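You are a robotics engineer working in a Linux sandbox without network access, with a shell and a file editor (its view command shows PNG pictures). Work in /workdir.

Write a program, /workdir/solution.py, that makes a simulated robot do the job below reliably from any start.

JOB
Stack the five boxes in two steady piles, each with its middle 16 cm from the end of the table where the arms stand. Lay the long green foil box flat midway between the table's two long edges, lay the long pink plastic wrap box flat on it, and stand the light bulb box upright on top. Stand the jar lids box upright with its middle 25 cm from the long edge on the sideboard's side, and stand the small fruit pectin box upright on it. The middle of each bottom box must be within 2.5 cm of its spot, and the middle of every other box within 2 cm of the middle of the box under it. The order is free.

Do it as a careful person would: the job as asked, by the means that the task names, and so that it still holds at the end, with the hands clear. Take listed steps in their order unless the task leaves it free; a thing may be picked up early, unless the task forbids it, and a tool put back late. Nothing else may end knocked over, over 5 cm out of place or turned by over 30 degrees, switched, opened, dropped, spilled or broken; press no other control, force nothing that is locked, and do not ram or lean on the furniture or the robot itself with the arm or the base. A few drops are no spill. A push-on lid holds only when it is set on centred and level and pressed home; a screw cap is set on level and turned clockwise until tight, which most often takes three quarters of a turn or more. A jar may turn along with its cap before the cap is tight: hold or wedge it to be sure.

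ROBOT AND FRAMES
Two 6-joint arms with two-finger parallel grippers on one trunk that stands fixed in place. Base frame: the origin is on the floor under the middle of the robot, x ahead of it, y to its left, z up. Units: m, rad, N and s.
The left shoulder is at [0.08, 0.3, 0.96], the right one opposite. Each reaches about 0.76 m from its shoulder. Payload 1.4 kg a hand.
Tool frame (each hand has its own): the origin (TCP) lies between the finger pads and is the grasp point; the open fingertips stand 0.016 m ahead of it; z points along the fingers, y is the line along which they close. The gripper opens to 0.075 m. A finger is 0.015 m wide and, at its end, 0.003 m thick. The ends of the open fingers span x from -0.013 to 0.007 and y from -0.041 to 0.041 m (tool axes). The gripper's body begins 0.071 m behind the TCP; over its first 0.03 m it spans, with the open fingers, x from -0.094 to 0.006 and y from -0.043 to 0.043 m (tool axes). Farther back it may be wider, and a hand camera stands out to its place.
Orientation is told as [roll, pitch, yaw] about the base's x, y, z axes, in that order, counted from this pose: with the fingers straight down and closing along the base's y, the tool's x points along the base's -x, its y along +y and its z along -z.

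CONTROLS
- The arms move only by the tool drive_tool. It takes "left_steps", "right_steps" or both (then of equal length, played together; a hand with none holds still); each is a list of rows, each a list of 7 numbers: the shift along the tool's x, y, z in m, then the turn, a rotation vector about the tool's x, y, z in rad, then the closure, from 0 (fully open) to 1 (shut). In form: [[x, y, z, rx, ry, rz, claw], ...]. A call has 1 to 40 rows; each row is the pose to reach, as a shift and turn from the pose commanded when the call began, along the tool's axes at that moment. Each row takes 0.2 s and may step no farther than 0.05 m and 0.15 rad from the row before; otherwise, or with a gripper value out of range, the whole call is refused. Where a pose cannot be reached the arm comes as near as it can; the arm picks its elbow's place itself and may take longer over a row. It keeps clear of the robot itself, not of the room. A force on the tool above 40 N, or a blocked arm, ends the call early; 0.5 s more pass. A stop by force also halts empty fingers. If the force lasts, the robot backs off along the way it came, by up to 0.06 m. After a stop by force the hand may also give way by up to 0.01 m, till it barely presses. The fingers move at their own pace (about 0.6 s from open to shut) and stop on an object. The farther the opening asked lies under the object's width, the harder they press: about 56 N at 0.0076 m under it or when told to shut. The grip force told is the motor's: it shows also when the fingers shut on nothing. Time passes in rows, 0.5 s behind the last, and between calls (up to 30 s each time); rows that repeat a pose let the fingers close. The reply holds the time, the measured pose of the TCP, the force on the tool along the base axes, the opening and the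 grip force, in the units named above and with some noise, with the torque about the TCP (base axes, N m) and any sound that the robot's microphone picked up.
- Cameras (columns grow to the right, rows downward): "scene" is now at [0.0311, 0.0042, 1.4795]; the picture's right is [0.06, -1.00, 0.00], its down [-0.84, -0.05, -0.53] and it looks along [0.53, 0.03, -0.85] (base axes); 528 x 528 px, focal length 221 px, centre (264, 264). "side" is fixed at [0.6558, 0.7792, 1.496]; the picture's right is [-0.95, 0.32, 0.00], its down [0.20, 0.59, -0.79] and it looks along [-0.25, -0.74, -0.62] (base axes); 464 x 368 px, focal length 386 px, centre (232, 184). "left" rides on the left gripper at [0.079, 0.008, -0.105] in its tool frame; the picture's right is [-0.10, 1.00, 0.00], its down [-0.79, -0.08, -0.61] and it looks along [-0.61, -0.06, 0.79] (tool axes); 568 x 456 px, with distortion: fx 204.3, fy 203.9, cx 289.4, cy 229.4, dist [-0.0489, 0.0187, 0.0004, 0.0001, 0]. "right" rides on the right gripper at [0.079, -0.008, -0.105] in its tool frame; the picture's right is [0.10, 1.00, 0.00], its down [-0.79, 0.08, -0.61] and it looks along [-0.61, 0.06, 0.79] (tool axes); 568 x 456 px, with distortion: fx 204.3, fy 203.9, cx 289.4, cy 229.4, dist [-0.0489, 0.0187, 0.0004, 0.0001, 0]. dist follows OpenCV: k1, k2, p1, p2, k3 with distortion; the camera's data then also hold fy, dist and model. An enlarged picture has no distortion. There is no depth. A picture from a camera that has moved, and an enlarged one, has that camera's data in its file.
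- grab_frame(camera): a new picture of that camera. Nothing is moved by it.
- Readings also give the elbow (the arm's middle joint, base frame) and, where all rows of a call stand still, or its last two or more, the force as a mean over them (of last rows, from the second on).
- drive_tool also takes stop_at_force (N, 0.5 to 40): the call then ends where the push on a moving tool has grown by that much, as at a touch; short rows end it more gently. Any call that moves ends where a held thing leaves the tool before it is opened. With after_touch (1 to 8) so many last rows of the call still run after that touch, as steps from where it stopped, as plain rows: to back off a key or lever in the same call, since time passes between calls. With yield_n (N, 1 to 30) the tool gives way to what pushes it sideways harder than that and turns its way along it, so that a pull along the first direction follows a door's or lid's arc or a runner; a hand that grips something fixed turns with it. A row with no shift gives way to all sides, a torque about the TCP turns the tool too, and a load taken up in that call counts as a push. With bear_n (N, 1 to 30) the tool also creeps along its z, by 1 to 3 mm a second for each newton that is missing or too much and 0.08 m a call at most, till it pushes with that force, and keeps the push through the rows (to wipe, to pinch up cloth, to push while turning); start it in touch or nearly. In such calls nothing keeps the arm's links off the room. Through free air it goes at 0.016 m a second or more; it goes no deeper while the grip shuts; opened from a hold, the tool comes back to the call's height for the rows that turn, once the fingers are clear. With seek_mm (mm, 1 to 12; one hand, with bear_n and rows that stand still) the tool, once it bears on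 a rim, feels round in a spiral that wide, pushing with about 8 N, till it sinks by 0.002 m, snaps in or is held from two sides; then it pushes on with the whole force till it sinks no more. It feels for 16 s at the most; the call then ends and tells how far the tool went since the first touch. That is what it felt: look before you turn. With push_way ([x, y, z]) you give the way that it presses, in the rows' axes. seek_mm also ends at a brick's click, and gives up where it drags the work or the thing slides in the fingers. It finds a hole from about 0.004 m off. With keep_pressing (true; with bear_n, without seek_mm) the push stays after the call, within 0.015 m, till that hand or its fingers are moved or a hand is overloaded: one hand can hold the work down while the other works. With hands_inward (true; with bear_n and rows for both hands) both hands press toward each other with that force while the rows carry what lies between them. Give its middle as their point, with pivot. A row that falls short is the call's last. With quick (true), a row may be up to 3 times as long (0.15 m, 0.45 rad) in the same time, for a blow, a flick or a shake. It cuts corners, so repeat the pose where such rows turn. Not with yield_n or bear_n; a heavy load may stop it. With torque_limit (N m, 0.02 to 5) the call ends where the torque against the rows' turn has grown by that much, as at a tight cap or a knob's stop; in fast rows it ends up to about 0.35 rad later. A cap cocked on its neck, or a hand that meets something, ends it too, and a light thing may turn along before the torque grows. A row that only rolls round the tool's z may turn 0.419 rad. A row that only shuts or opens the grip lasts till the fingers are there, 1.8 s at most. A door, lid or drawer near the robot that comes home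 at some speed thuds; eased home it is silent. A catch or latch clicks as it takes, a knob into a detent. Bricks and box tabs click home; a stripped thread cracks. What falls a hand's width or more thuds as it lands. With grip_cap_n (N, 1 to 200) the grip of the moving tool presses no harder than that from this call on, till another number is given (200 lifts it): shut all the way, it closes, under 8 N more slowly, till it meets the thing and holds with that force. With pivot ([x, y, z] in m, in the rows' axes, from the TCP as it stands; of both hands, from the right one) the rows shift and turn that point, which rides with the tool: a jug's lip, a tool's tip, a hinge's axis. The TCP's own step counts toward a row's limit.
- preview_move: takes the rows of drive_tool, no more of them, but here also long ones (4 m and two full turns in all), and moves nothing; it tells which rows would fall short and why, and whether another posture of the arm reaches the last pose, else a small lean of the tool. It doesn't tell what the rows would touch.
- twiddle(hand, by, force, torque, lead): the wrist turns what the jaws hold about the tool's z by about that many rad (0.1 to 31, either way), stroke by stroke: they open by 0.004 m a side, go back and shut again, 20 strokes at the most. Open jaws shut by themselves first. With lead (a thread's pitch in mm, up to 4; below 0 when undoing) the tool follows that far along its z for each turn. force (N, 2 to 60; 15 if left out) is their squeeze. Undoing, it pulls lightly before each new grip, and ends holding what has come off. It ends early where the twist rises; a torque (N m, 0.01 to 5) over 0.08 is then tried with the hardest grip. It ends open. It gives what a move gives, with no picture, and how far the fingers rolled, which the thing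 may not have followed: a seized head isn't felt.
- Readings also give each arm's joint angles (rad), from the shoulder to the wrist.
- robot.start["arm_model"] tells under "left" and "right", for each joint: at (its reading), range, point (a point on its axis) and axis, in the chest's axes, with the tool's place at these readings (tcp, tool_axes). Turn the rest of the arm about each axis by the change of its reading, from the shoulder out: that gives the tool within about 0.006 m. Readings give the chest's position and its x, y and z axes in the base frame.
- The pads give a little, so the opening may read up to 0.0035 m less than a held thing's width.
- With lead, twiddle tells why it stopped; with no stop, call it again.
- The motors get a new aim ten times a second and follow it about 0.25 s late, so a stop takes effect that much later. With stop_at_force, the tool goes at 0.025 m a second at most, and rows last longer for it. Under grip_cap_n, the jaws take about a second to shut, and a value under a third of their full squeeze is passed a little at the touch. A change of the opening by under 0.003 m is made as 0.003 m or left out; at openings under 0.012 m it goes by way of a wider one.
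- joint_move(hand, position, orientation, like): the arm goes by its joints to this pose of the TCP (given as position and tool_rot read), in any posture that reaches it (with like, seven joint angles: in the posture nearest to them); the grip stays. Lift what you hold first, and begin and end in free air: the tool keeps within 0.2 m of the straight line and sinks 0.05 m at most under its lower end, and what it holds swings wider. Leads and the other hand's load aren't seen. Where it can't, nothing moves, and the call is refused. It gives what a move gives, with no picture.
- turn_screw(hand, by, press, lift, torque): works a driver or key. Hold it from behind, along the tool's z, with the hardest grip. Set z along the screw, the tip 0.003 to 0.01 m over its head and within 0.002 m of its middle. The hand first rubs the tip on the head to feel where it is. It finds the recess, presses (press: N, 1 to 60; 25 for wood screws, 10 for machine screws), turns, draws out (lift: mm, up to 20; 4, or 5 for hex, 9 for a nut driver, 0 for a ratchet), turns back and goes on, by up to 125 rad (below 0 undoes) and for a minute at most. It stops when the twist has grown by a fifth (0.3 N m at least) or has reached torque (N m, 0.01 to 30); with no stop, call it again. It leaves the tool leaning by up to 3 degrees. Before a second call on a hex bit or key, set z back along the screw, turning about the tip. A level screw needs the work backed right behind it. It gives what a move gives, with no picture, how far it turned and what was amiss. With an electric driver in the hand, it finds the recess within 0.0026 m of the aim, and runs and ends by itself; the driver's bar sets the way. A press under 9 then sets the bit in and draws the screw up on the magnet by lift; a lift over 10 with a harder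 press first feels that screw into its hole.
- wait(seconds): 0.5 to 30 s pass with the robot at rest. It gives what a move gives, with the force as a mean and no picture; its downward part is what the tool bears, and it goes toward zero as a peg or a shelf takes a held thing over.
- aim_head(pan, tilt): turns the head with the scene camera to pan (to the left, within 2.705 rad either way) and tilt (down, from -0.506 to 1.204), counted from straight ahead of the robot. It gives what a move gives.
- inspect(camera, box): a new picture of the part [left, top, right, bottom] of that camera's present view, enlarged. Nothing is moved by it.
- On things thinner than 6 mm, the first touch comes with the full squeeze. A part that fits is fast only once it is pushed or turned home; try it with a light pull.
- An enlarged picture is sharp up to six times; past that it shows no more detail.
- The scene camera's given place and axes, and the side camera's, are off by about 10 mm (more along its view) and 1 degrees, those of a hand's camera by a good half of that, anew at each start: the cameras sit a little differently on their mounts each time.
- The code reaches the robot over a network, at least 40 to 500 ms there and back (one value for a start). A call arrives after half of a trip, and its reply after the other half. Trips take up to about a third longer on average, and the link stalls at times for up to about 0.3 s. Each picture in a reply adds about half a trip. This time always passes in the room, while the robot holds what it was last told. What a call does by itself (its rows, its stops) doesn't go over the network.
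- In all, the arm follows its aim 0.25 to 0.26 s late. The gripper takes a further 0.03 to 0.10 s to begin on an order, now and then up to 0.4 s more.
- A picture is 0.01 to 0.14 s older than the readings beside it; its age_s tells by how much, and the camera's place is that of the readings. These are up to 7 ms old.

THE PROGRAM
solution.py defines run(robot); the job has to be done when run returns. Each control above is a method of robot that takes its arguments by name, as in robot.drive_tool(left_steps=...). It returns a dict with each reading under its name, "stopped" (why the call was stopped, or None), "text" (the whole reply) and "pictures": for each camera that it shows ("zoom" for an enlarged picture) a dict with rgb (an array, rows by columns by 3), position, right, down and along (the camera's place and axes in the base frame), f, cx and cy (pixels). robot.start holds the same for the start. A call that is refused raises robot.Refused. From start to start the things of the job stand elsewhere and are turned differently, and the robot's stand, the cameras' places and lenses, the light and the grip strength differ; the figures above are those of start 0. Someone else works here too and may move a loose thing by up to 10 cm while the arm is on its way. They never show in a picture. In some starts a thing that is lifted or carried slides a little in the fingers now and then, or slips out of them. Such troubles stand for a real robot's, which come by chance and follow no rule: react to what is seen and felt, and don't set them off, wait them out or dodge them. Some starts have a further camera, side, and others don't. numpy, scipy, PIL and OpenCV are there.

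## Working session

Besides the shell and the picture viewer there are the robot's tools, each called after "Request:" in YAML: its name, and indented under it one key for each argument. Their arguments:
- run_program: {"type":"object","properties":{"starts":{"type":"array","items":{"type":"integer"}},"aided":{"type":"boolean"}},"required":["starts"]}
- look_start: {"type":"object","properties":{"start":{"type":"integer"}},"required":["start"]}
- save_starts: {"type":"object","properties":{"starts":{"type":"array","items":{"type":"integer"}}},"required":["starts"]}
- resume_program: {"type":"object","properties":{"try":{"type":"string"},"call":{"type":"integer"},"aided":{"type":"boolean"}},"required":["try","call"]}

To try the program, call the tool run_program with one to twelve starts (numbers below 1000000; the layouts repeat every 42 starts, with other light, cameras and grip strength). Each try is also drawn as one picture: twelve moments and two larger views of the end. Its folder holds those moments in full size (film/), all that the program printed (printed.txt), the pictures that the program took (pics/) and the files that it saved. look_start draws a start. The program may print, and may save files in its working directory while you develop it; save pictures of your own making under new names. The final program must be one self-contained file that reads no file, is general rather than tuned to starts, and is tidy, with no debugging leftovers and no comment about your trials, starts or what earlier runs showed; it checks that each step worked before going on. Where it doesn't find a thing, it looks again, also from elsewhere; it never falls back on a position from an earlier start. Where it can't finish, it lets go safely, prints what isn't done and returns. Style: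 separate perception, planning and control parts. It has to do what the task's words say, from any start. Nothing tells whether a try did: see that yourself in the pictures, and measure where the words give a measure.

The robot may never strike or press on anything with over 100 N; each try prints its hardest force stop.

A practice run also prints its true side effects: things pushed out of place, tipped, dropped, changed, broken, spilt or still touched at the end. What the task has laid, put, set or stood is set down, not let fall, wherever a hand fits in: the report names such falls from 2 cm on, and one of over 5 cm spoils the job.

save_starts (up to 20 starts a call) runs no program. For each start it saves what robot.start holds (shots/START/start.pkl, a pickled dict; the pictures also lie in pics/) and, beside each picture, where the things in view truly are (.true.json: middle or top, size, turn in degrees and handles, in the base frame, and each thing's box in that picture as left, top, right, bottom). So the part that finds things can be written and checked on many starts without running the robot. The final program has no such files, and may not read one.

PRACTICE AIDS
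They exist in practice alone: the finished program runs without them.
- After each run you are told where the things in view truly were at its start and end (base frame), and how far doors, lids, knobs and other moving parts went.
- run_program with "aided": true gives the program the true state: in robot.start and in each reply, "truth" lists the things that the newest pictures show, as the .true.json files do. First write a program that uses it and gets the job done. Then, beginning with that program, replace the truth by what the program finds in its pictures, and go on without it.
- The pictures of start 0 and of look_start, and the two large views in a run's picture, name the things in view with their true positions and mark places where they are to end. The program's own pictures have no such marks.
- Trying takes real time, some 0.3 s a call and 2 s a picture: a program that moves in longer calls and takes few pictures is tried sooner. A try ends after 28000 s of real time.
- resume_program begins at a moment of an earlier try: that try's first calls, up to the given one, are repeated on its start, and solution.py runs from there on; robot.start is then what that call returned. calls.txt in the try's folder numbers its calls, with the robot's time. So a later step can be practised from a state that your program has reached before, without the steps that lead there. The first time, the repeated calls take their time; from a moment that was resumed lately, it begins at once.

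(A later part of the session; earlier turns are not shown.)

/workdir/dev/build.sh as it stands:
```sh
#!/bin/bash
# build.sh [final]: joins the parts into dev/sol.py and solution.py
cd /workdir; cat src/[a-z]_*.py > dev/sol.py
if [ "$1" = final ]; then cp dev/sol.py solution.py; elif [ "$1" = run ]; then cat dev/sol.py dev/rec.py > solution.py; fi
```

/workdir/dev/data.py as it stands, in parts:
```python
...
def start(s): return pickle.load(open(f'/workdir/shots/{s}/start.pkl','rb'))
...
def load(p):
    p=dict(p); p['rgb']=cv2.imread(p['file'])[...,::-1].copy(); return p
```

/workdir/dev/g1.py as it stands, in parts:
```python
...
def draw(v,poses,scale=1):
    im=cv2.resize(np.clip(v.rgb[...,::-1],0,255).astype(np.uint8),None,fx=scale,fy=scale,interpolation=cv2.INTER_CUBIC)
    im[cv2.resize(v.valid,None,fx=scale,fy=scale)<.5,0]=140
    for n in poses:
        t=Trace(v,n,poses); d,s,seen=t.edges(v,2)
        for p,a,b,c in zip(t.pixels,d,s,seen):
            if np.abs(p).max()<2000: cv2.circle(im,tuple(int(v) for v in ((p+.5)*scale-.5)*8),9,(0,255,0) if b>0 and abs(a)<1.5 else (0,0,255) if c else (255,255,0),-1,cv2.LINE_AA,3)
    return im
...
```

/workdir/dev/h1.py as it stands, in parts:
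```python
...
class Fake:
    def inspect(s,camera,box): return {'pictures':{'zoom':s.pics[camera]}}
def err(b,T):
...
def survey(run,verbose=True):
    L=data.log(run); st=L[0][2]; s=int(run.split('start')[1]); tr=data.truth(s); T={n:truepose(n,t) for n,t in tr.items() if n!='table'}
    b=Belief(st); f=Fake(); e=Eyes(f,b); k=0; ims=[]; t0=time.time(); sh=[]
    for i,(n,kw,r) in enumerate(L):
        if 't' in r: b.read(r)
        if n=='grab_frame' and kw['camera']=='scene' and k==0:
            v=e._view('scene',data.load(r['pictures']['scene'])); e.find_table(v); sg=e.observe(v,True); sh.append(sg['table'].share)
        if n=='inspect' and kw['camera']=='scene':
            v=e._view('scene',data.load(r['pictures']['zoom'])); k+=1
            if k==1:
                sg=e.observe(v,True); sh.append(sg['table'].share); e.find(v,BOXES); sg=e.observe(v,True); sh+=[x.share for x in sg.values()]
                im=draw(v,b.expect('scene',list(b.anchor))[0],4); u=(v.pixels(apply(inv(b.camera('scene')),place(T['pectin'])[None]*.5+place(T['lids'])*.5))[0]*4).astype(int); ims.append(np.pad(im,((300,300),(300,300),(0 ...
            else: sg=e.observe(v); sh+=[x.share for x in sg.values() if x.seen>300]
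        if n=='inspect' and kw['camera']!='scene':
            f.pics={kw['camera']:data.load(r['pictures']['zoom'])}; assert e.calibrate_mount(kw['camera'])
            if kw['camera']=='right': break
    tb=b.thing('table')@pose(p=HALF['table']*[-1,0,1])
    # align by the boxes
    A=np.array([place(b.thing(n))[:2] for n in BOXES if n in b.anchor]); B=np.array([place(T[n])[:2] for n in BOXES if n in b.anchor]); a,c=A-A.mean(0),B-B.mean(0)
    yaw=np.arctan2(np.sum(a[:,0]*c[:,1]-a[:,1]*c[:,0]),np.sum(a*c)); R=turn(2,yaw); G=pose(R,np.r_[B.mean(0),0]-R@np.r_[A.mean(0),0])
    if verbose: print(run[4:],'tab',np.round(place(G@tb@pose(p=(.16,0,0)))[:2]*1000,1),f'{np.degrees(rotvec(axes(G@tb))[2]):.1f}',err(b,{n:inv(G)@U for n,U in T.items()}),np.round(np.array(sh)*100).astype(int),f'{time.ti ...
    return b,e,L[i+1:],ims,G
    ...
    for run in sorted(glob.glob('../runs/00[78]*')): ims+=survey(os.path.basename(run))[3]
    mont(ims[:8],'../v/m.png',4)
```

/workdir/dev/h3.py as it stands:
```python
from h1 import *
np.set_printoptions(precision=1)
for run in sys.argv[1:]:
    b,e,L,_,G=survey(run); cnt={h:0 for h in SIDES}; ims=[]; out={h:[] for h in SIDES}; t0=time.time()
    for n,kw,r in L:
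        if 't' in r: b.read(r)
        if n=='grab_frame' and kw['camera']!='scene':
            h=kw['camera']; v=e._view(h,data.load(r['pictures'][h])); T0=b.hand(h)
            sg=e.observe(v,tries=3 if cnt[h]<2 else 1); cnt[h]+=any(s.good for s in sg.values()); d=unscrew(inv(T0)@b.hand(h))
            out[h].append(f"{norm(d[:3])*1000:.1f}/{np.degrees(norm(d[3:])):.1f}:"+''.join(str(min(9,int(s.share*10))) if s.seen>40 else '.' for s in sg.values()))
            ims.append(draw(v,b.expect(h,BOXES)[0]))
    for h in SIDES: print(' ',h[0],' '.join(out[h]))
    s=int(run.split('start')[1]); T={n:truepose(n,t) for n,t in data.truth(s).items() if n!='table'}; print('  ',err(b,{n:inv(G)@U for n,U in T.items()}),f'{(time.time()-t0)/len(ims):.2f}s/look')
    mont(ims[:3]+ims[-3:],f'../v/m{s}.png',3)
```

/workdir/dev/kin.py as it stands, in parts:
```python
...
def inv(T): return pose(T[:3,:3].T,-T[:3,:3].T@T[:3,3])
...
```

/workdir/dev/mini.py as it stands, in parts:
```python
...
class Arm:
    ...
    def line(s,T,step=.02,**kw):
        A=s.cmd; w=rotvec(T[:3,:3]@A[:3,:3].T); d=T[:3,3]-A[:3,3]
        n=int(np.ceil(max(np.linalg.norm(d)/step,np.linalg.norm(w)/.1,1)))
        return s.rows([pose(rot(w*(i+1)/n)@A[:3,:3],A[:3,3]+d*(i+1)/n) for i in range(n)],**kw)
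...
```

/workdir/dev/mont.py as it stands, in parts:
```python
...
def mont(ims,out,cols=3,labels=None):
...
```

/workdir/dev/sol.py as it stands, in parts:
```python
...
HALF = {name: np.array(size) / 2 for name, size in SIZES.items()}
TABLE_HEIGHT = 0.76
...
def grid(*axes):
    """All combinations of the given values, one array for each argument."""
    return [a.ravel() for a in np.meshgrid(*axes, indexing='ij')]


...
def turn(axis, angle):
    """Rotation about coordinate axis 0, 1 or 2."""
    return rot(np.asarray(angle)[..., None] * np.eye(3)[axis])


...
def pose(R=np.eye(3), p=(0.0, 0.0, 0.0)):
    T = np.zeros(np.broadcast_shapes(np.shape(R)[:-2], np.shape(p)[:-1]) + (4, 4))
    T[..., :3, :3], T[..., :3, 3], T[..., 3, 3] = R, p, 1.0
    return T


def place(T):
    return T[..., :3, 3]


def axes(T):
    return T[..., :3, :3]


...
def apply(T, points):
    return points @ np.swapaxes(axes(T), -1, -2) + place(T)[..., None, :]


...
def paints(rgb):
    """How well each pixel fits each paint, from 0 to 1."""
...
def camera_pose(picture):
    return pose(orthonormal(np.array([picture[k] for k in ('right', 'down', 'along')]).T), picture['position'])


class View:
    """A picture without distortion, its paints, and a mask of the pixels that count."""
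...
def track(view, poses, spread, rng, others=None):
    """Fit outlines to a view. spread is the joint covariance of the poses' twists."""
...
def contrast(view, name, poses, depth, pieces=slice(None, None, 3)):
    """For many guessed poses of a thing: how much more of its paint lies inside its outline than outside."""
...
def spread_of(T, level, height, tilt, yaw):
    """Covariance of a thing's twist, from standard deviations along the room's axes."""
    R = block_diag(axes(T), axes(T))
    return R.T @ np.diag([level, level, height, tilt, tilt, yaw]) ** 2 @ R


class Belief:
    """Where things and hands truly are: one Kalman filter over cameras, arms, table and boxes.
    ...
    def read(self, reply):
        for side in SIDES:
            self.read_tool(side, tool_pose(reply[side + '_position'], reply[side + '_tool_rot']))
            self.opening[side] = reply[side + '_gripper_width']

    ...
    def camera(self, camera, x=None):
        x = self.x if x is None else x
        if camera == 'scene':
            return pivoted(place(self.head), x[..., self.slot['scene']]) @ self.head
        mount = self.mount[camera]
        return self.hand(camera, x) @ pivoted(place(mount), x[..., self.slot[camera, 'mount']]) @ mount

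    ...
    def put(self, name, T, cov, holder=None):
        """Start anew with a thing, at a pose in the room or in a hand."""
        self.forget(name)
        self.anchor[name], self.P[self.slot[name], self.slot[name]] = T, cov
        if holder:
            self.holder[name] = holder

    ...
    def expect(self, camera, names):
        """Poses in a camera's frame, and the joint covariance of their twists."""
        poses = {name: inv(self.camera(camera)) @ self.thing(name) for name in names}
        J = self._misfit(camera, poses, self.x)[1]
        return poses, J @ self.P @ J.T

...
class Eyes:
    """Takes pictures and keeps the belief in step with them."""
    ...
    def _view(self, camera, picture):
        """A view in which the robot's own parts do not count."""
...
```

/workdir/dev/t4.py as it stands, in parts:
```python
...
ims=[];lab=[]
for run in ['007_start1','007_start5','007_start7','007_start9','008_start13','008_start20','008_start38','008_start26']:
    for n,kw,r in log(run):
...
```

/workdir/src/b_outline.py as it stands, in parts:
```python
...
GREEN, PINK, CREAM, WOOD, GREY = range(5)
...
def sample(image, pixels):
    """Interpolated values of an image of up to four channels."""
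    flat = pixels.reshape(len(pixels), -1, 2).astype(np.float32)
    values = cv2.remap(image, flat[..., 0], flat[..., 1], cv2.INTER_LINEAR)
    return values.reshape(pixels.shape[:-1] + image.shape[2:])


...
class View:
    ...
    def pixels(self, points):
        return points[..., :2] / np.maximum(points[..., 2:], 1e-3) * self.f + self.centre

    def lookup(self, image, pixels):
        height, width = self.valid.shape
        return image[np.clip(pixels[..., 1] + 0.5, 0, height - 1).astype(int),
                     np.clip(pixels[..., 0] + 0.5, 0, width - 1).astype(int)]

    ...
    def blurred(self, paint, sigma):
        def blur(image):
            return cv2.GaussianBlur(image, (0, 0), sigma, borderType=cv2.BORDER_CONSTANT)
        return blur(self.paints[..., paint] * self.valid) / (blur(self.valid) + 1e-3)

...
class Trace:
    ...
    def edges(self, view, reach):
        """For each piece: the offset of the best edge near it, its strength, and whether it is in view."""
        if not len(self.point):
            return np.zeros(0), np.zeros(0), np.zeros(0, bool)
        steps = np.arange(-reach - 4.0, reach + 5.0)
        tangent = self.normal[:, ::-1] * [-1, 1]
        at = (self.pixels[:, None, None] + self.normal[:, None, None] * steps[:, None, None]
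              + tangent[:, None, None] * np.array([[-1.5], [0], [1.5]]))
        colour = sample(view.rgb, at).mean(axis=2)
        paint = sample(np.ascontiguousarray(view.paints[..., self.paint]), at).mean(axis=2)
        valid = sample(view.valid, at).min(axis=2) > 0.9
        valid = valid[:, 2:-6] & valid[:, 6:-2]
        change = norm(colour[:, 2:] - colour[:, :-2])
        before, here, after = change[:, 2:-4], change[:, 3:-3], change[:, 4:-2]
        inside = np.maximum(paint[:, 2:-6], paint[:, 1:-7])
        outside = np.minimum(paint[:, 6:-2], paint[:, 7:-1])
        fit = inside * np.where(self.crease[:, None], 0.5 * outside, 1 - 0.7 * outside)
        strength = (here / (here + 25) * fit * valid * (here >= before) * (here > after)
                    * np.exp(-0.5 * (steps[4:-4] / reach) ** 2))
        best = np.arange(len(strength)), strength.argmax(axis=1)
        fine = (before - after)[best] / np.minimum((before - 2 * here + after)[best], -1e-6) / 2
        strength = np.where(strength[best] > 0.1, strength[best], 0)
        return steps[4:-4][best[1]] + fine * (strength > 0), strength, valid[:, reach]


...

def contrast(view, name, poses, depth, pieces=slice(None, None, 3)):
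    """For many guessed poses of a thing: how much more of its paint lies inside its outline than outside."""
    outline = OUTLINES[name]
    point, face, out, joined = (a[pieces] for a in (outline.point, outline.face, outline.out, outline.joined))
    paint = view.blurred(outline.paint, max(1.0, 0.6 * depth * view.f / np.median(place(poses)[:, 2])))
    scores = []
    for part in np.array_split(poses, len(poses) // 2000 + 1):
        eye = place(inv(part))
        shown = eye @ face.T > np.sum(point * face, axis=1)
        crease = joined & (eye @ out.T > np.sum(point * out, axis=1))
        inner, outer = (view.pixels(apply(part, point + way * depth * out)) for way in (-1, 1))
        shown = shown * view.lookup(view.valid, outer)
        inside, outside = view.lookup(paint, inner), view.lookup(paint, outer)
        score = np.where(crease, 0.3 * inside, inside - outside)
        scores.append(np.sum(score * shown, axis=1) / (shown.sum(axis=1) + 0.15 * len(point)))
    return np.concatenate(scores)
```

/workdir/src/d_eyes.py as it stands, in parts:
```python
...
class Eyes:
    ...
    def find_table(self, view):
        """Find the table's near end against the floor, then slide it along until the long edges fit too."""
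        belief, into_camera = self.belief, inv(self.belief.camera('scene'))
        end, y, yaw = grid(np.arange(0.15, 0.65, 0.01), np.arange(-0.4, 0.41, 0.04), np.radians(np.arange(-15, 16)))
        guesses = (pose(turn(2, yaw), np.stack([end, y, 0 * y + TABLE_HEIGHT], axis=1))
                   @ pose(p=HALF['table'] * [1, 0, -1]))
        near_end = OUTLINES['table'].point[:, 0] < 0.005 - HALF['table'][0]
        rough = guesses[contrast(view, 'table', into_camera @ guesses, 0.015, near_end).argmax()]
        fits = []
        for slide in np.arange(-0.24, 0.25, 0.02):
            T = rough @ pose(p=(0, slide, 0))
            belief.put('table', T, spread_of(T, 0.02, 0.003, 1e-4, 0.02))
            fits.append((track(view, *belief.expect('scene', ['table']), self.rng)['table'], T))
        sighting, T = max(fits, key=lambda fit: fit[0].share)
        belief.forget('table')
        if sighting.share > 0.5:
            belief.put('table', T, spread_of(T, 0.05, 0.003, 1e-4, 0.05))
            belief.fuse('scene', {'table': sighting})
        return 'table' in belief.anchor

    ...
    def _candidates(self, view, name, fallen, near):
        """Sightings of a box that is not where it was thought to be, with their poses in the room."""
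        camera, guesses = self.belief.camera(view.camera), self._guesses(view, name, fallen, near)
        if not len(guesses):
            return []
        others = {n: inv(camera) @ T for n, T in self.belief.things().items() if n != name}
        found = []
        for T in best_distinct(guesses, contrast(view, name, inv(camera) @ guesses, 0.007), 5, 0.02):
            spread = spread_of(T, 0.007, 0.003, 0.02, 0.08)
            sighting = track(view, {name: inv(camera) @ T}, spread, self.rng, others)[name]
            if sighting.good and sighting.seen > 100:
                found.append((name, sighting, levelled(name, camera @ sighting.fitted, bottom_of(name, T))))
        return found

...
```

View /workdir/v/m13.png

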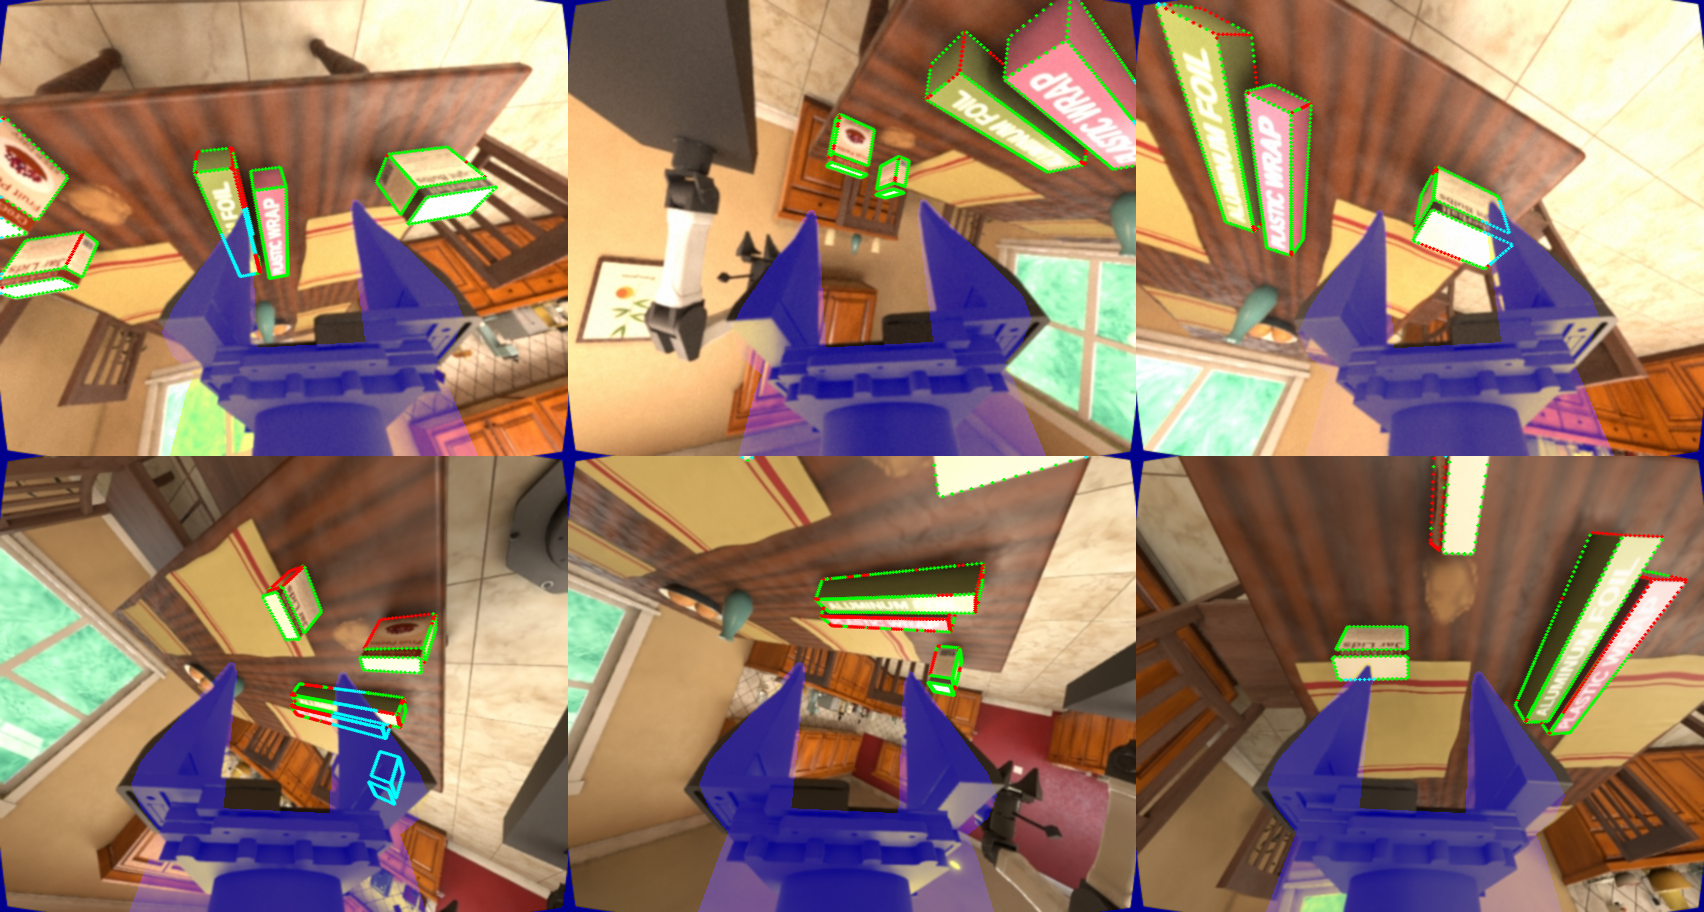

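```bash
cd /workdir/dev; cat > h4.py <<'E'
from h1 import *
import pickle
def prof(b,e,v):
    into=inv(b.camera('scene'))
    end, y, yaw = grid(np.arange(0.15, 0.65, 0.01), np.arange(-0.4, 0.41, 0.04), np.radians(np.arange(-15, 16)))
    g=(pose(turn(2, yaw), np.stack([end, y, 0 * y + TABLE_HEIGHT], axis=1))@ pose(p=HALF['table'] * [1, 0, -1]))
    i=contrast(v,'table',into@g,.015,OUTLINES['table'].point[:,0]<.005-.85).argmax(); o=[]
    for slide in np.arange(-0.24, 0.25, 0.02):
        T=g[i]@pose(p=(0,slide,0)); b.put('table', T, spread_of(T, 0.02, 0.003, 1e-4, 0.02)); s=track(v, *b.expect('scene', ['table']), rng)['table']
        o.append(f"{(b.camera('scene')@s.fitted@pose(p=(-.85,0,0)))[1,3]*100:.0f}:{s.share*100:.0f}")
    print(end[i].round(2),y[i].round(2),np.degrees(yaw[i]).round(),' '.join(o))
for run in ('008_start33','008_start29','007_start9'):
    L=data.log(run); b=Belief(L[0][2]); e=Eyes(None,b)
    for n,kw,r in L:
        if 't' in r: b.read(r)
        if n=='grab_frame': v=e._view('scene',data.load(r['pictures']['scene'])); prof(b,e,v); break
    if '33' in run: cv2.imwrite('../v/m.png',np.hstack([draw(v,{}),np.clip(v.paints[...,WOOD,None].repeat(3,2)*255,0,255).astype(np.uint8)]))
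E
python3 h4.py
```

```text
0.58 -0.08 -1.0 -27:25 -27:27 -28:36 -27:28 -27:28 -27:30 -27:28 -27:31 -16:25 -11:31 -11:32 -8:21 -10:29 2:36 -1:27 3:35 3:36 3:35 5:41 5:42 5:41 5:40 6:41 14:18 19:18
0.41 0.08 1.0 -16:38 -9:41 -9:42 -9:43 -8:34 -7:33 -6:35 -6:35 6:61 6:62 6:61 6:59 6:61 7:63 7:64 16:36 18:33 17:37 19:33 20:34 20:35 20:33 28:27 29:35 39:32
0.39 0.16 -1.0 -15:38 -2:34 -1:24 -0:32 0:31 0:29 1:28 1:28 1:27 15:58 16:58 16:59 16:59 16:60 16:61 27:30 27:31 27:30 27:31 27:30 28:29 28:22 36:27 37:26 37:25
```

View /workdir/v/m.png

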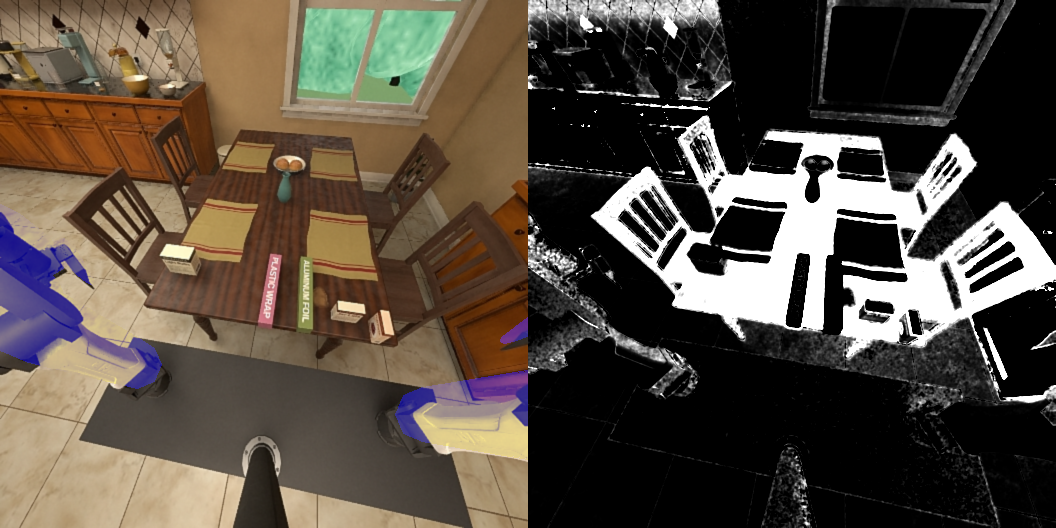

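```bash
cd /workdir/src; python3 - <<'E'
s=open('d_eyes.py').read()
a=s.index("        guesses = (pose(turn(2, yaw), np.stack([end"); b=s.index("        fits = []")
s=s[:a]+'''        ends = pose(turn(2, yaw), np.stack([end, y, 0 * y + TABLE_HEIGHT], axis=1))
        strip = np.stack(grid((0.0, 0.02, 0.05, 0.09), np.linspace(-0.46, 0.46, 24), (0.0,)), axis=1)
        wood = view.blurred(WOOD, 1.0)
        beyond, before = (view.lookup(wood, view.pixels(apply(into_camera @ ends, points))).mean(axis=1)
                          for points in (strip, -strip - [0.02, 0, 0]))
        rough = ends[(beyond - before).argmax()] @ pose(p=HALF['table'] * [1, 0, -1])
'''+s[b:]
s=s.replace("np.arange(-0.24, 0.25, 0.02)","np.arange(-0.21, 0.22, 0.03)").replace("if sighting.share > 0.5:\n            belief.put('table'","if sighting.share > 0.45:\n            belief.put('table'")
open('d_eyes.py','w').write(s)
s=open('b_outline.py').read()
s=s.replace("def contrast(view, name, poses, depth, pieces=slice(None, None, 3)):","def contrast(view, name, poses, depth=0.007):").replace("(a[pieces] for a in","(a[::3] for a in")
s=s.replace('''        paint = sample(np.ascontiguousarray(view.paints[..., self.paint]), at).mean(axis=2)
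''','''        paint, wood = sample(view.paints.take([self.paint, WOOD], axis=2), at).mean(axis=2).transpose(2, 0, 1)
''')
s=s.replace('''        inside = np.maximum(paint[:, 2:-6], paint[:, 1:-7])
''','''        likely = paint if self.paint == WOOD else np.maximum(paint, 0.4 * (1 - wood))       # in shade or glare
        inside = np.maximum(likely[:, 2:-6], likely[:, 1:-7])
''')
open('b_outline.py','w').write(s)
s=open('d_eyes.py').read()
s=s.replace("contrast(view, name, inv(camera) @ guesses, 0.007)","contrast(view, name, inv(camera) @ guesses)")
open('d_eyes.py','w').write(s)
E
../dev/build.sh; cd ../dev; export OMP_NUM_THREADS=1 OPENBLAS_NUM_THREADS=1; python3 h3.py 008_start{13,26,33} > o1 & python3 h1.py > o2; wait; cat o1 o2 | cut -c1-260
```

```text
start13 tab [459.2  50.8] -0.0 f[0 0 0]0.0 w[0 0 0]0.1 l[0 0 0]-0.2 p[0 0 0]-0.0 b[0 0 1]0.1 [ 61  69  74 100 100  98  92  72  99 100  53 100 100] 8.6s
  l 16.9/2.5:79999 4.3/0.7:999.9 4.5/0.5:9..89 0.6/0.1:8..99 3.7/0.4:98879 0.7/0.1:99999 1.6/0.2:79979 1.4/0.2:79.79 0.6/0.1:999.9 0.7/0.1:99899 0.2/0.1:699.9 0.6/0.1:899.9 1.6/0.2:89.89 1.5/0.1:999.8
  r 5.9/4.8:877.7 16.8/2.0:99895 2.1/0.2:9..98 0.6/0.1:87787 1.8/0.4:996.9 1.2/0.2:8..78 1.3/0.4:9..98 0.8/0.1:89885 0.9/0.3:99485 0.9/0.2:99887 0.4/0.1:79786 0.4/0.1:877.5 0.6/0.1:8.975 1.7/0.2:995.7
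   f[-1  0  0]0.1 w[-2 -1  0]0.0 l[-2  1  0]-0.3 p[-1  0  0]0.1 b[-1 -2  1]0.3 0.49s/look
start26 tab [558.8  50.3] 0.0 f[ 2 -1 -3]0.1 w[0 0 0]0.0 l[-1  0  0]-0.1 p[-1  0  0]0.0 b[-1  0  1]0.2 [ 66  70  72  98 100  98  89  98  99 100 100 100 100 100] 9.0s
  l 14.6/2.4:99999 1.6/0.6:999.9 2.4/0.7:999.9 1.3/0.4:997.9 0.3/0.1:999.9 1.0/0.1:99899 0.8/0.1:9.9.9 1.0/0.1:999.9 0.4/0.0:998.9 0.9/0.1:997.8 0.3/0.1:998.9 1.1/0.2:.9689 0.6/0.3:89999 1.4/0.3:999.9
  r 15.7/3.8:97989 2.6/0.8:788.9 2.9/0.7:77988 3.6/0.4:.7889 1.4/0.3:986.9 0.9/0.2:98988 0.8/0.3:67888 1.2/0.2:67889 0.5/0.0:57859 0.8/0.1:98999 1.5/0.1:278.8 0.8/0.2:67887 0.4/0.3:68989 1.3/0.1:76887
   f[ 0  0 -1]0.0 w[-1  0  0]0.1 l[-1  1  0]-0.1 p[-1  0  0]-0.0 b[-1  0  0]0.3 0.46s/look
start33 tab [459.7  50.5] 0.0 f[ 0  0 -1]0.3 w[0 0 0]0.1 l[0 0 0]-0.0 p[0 1 0]-0.1 b[ 0 -1  0]0.1 [ 58  73  76 100 100 100  98  92 100 100 100 100 100] 8.6s
  l 5.1/1.0:9999. 2.9/0.7:9979. 1.1/0.5:9998. 2.1/0.4:9998. 2.3/0.2:6998. 3.7/0.3:9999. 1.3/0.1:998.8 0.7/0.3:99999 1.3/0.2:99799 0.5/0.1:.868. 1.4/0.1:998.9 0.8/0.1:9989. 0.3/0.1:9979. 0.6/0.1:9899.
  r 12.3/1.8:899.9 3.7/1.0:79999 1.0/0.2:869.9 1.5/0.3:999.9 1.2/0.2:869.9 0.7/0.4:9799. 0.1/0.1:98969 1.7/0.2:99879 1.6/0.3:8.9.8 0.4/0.1:9895. 0.9/0.1:8999. 0.5/0.1:7999. 0.1/0.1:769.8 1.2/0.2:9.9.8
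   f[ 0  0 -1]0.3 w[0 0 0]0.1 l[0 0 0]-0.1 p[ 0  0 -1]0.1 b[ 0 -1  0]0.2 0.48s/look
start1 tab [509.6  99.9] -0.0 f[0 0 0]0.4 w[0 0 0]0.0 l[0 0 0]-0.1 p[0 0 0]-0.0 b[0 0 0]0.1 [ 77  79  80 100  98  96  90  88  99  92  96  90 100  98  98] 8.2s
start12 tab [459.6  99.9] 0.0 f[0 0 0]0.1 w[0 0 0]0.0 l[0 0 0]-0.0 p[0 0 0]-0.1 b[0 0 1]0.1 [ 69  76  77 100 100 100  93  90  85 100 100  84 100 100] 8.8s
start13 tab [459.2  50.4] -0.0 f[0 0 0]-0.0 w[0 0 0]0.1 l[0 0 0]-0.2 p[0 0 0]-0.1 b[0 0 1]0.1 [ 62  71  73 100  92  98 100  73  99 100  53 100 100] 9.9s
start18 tab [459.3 149.3] 0.1 f[ 1  1 -2]0.5 w[0 0 0]0.1 l[0 0 0]-0.0 p[0 0 0]-0.1 b[ 0 -1  0]0.1 [ 78  91  92 100  99  99  94  88  97  96  84  98  98  83  98] 10.9s
start3 tab [509.5 100. ] -0.0 f[ 1  0 -3]0.2 w[0 0 0]0.0 l[0 0 0]-0.1 p[0 0 0]-0.0 b[ 0 -1  1]0.1 [ 65  81  81  91  98  88  81  76  99  98 100  94 100  98 100] 8.6s
start5 tab [558.6  50.2] -0.0 f[ 1  0 -2]0.2 w[0 0 0]0.0 l[0 0 0]-0.1 p[0 0 0]-0.1 b[0 0 1]0.1 [ 73  79  80 100 100  98  87  62  84 100 100  96 100 100 100] 8.3s
start7 tab [559.4 148.8] -0.1 f[ 1  1 -2]0.5 w[0 0 0]0.0 l[-1  0  0]-0.3 p[0 0 0]0.1 b[ 0 -1  1]0.0 [ 63  77  76 100  97  98  93  69 100  89  97  67  91  97 100] 8.1s
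start9 tab [558.8 149.4] 0.0 f[0 0 0]-0.0 w[0 0 0]0.0 l[0 0 0]-0.1 p[0 0 0]0.1 b[0 0 0]0.2 [ 59  72  80 100 100  98  96  83 100  83 100  53  98 100] 9.6s
start13 tab [459.2  50.8] -0.0 f[0 0 0]0.0 w[0 0 0]0.1 l[0 0 0]-0.2 p[0 0 0]-0.0 b[0 0 1]0.1 [ 61  69  74 100 100  98  92  72  99 100  53 100 100] 9.1s
start20 tab [509.8 100. ] -0.0 f[0 0 0]0.0 w[0 0 0]0.1 l[0 0 0]-0.1 p[0 0 0]-0.1 b[ 0 -1  0]0.2 [ 67  73  77 100  98 100 100  58 100  96 100  59 100 100 100] 9.4s
start21 tab [558.5  99.7] -0.0 f[ 1  0 -2]-0.2 w[0 0 0]0.0 l[-1  0  0]-0.0 p[0 0 0]-0.0 b[0 0 0]0.1 [ 70  82  83 100  98  90 100  90  99 100 100  96  91 100 100 100] 7.9s
start23 tab [459.3 100.8] 0.1 f[ 1  0 -2]0.0 w[0 0 0]0.1 l[0 0 0]-0.0 p[0 0 0]0.0 b[0 0 1]0.2 [ 71  77  79  99 100 100  98  92 100  98 100  91 100 100 100] 10.6s
start26 tab [558.8  50.3] 0.0 f[ 2 -1 -3]0.1 w[0 0 0]0.0 l[-1  0  0]-0.1 p[-1  0  0]0.0 b[-1  0  1]0.2 [ 66  70  72  98 100  98  89  98  99 100 100 100 100 100] 8.1s
start29 tab [558.   50.5] -0.0 f[ 2  0 -3]-0.3 w[0 0 0]0.0 l[0 0 0]-0.1 p[-1  0  0]-0.1 b[0 0 1]0.2 [ 59  73  82 100 100  99  98  66 100 100 100  91 100 100 100] 6.3s
start3 tab [509.5  99.9] -0.0 f[ 1  0 -3]0.2 w[0 0 0]0.0 l[0 0 0]-0.1 p[0 0 0]-0.0 b[ 0 -1  1]0.1 [ 63  82  81  91  98  88  81  76  99  98 100  94 100  98 100] 6.2s
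start33 tab [459.7  50.5] 0.0 f[ 0  0 -1]0.3 w[0 0 0]0.1 l[0 0 0]-0.0 p[0 1 0]-0.1 b[ 0 -1  0]0.1 [ 58  73  76 100 100 100  98  92 100 100 100 100 100] 6.2s
start34 tab [559.6  99.7] 0.0 f[0 0 0]0.4 w[0 0 0]0.1 l[0 0 0]-0.1 p[0 0 0]0.1 b[ 0 -1  0]0.2 [ 66  76  78 100  98  98  90  65 100 100 100  98  88  98 100  97] 7.2s
start38 tab [509.6 100.2] -0.0 f[ 1  1 -2]0.6 w[0 0 0]0.0 l[0 0 0]-0.1 p[0 0 0]0.1 b[ 0 -1  1]0.1 [ 69  73  76 100  98  99  95  90 100 100  96  97  93  99 100  97] 7.4s
```

```bash
cd /workdir; python3 - <<'E'
import json,glob
seen={}
for s in (33,21,0):
    seen={}
    for f in glob.glob(f'shots/{s}/pics/*.true.json'):
        for t in json.load(open(f))['things']: seen[t['name'],tuple(t.get('centre',t.get('top',[])))]=t
    print(s,[ {k:v for k,v in t.items() if k!='box'} for t in seen.values() if not t['name'].startswith('box')])
E
cd dev; python3 - <<'E'
from h1 import *
st=data.start(33); ims=[]
for c in('scene','side'):
    v=View(st['pictures'][c]); C=inv(camera_pose(st['pictures'][c])); im=draw(v,{},2)
    def box(lo,hi,col):
        P=np.stack(grid(*zip(lo,hi)),1); uv=v.pixels(apply(C,P))*2
        for i in range(8):
            for j in range(i):
                if np.sum(P[i]!=P[j])==1 and apply(C,P[[i,j]])[:,2].min()>.05: cv2.line(im,tuple(uv[i].astype(int).tolist()),tuple(uv[j].astype(int).tolist()),col,1,cv2.LINE_AA)
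    box((-.1,-.4,.87),(.15,.4,.89),(0,255,255))
    for sg in(1,-1): box((.3+.15,.05+sg*.66,.45),(.3+.6,.05+sg*.75,.95),(255,255,0))
    box((.3+.62,.05-.13,.76),(.3+1.1,.05+.13,.98),(255,0,255)); ims.append(im)
mont(ims,'../v/m.png',2)
E
```

```text
33 []
21 [{'name': 'dining table', 'top': [1.25, 0.1, 0.76], 'size': [0.84, 1.56], 'yaw': 90.0}]
0 [{'name': 'dining table', 'top': [1.25, 0.1, 0.76], 'size': [0.84, 1.56], 'yaw': 90.0}]
```

View /workdir/v/m.png

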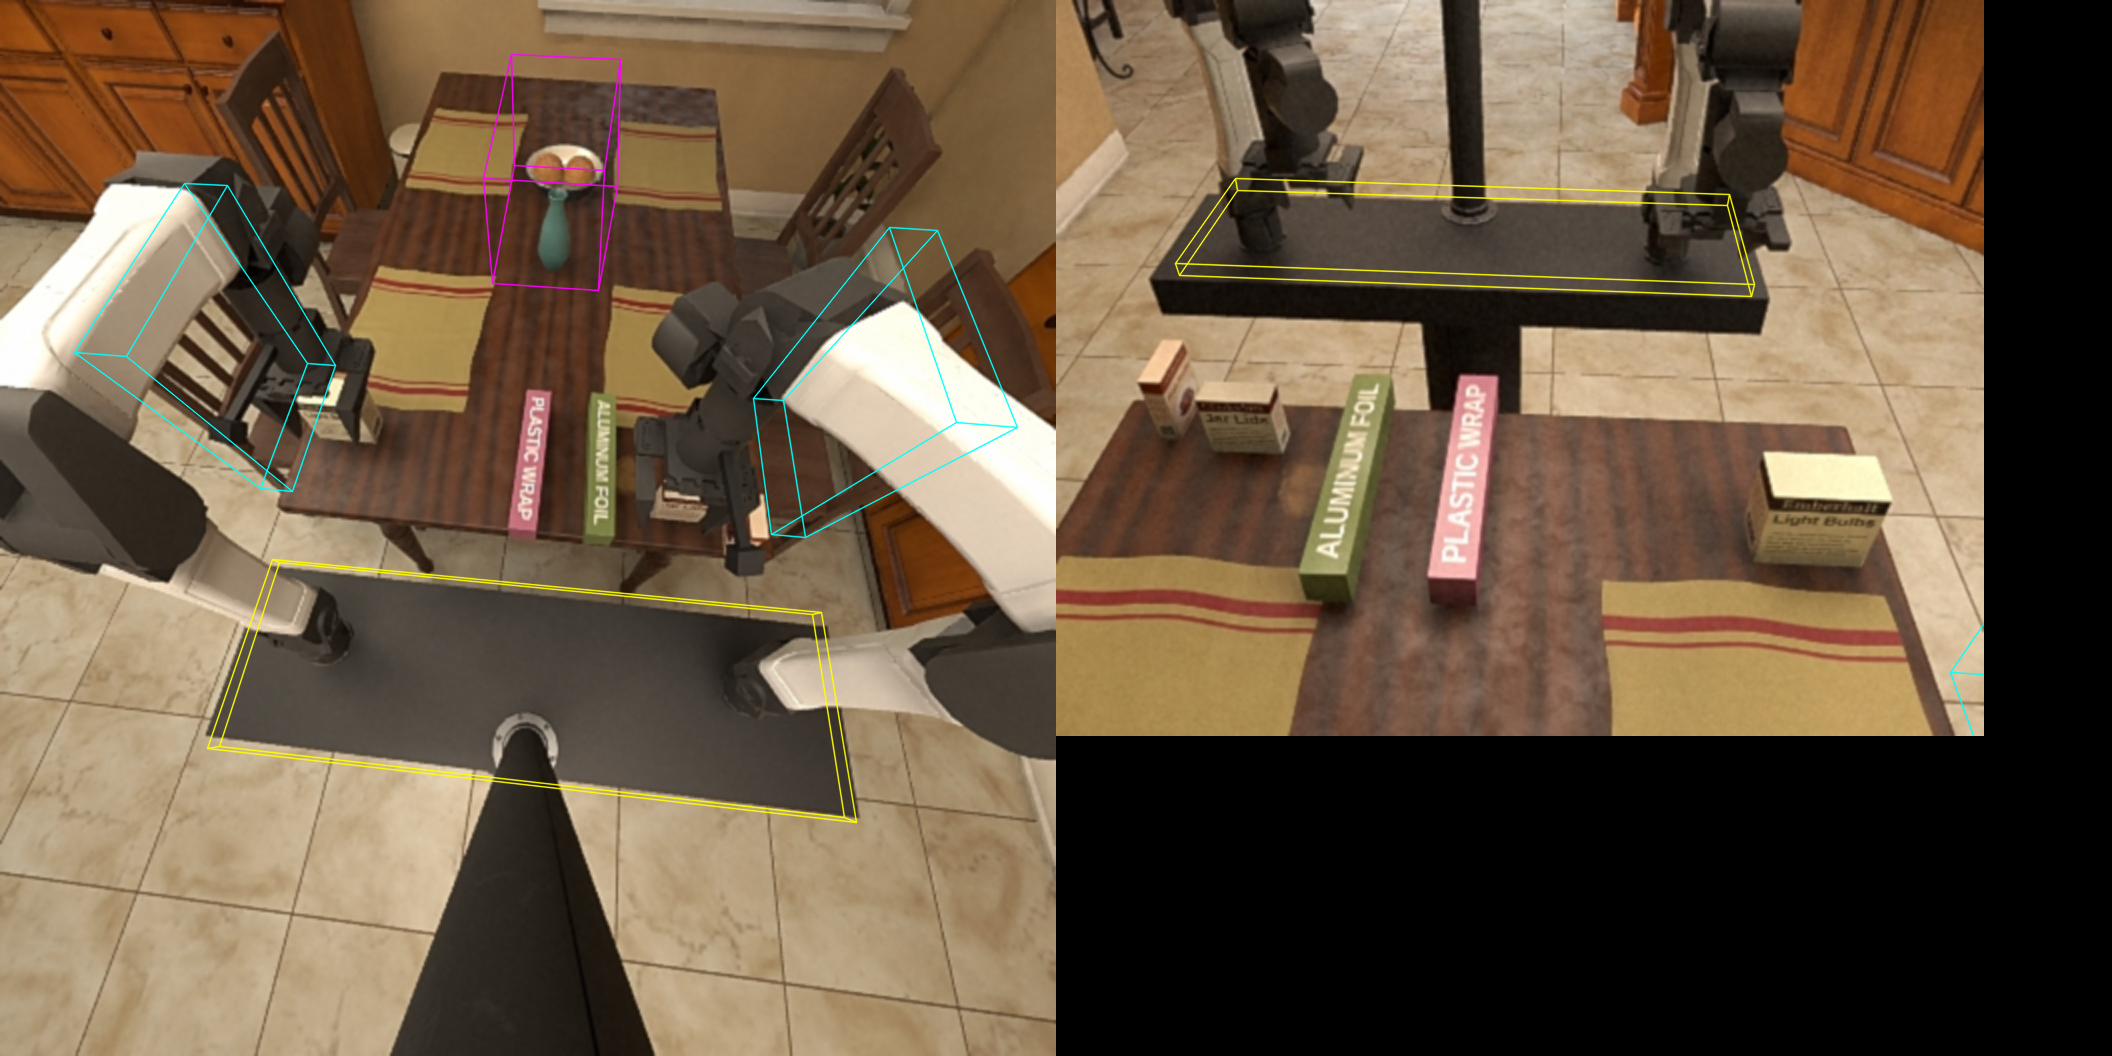

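```bash
cd /workdir/dev; python3 - <<'E'
from h1 import *
np.set_printoptions(precision=2)
L=data.log('008_start33')
p=[r for n,kw,r in L if n=='grab_frame'][0]['pictures']['scene']; C=camera_pose(p)
for nm,uv,zs in (('Ltop1',(70,208),(.85,.9,.95,1.)),('Ltop2',(122,168),(.85,.9,.95,1.)),('Lseat',(133,277),(.45,)),('Lseat2',(168,236),(.45,)),('Rtop',(478,202),(.85,.9,.95,1.)),('Rseat',(412,272),(.45,)),('Rseat2',(428,322),(.45,)),('sideboard',(522,180),(.8,.9)),('sbfoot',(455,360),(0,))):
    d=axes(C)@[(uv[0]-p['cx'])/p['f'],(uv[1]-p['cy'])/p['f'],1]
    print(nm,[(place(C)+d*(z-C[2,3])/d[2]-[.3,.05,0]) for z in zs])
E
```

```text
Ltop1 [array([0.37, 1.  , 0.85]), array([0.32, 0.92, 0.9 ]), array([0.27, 0.84, 0.95]), array([0.22, 0.76, 1.  ])]
Ltop2 [array([0.74, 0.95, 0.85]), array([0.66, 0.87, 0.9 ]), array([0.58, 0.8 , 0.95]), array([0.5 , 0.72, 1.  ])]
Lseat [array([0.25, 0.84, 0.45])]
Lseat2 [array([0.6 , 0.77, 0.45])]
Rtop [array([ 0.71, -0.96,  0.85]), array([ 0.63, -0.89,  0.9 ]), array([ 0.56, -0.82,  0.95]), array([ 0.48, -0.74,  1.  ])]
Rseat [array([ 0.54, -0.83,  0.45])]
Rseat2 [array([ 0.22, -0.83,  0.45])]
sideboard [array([ 1.05, -1.39,  0.8 ]), array([ 0.85, -1.19,  0.9 ])]
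sbfoot [array([ 0.18, -1.27,  0.  ])]
```

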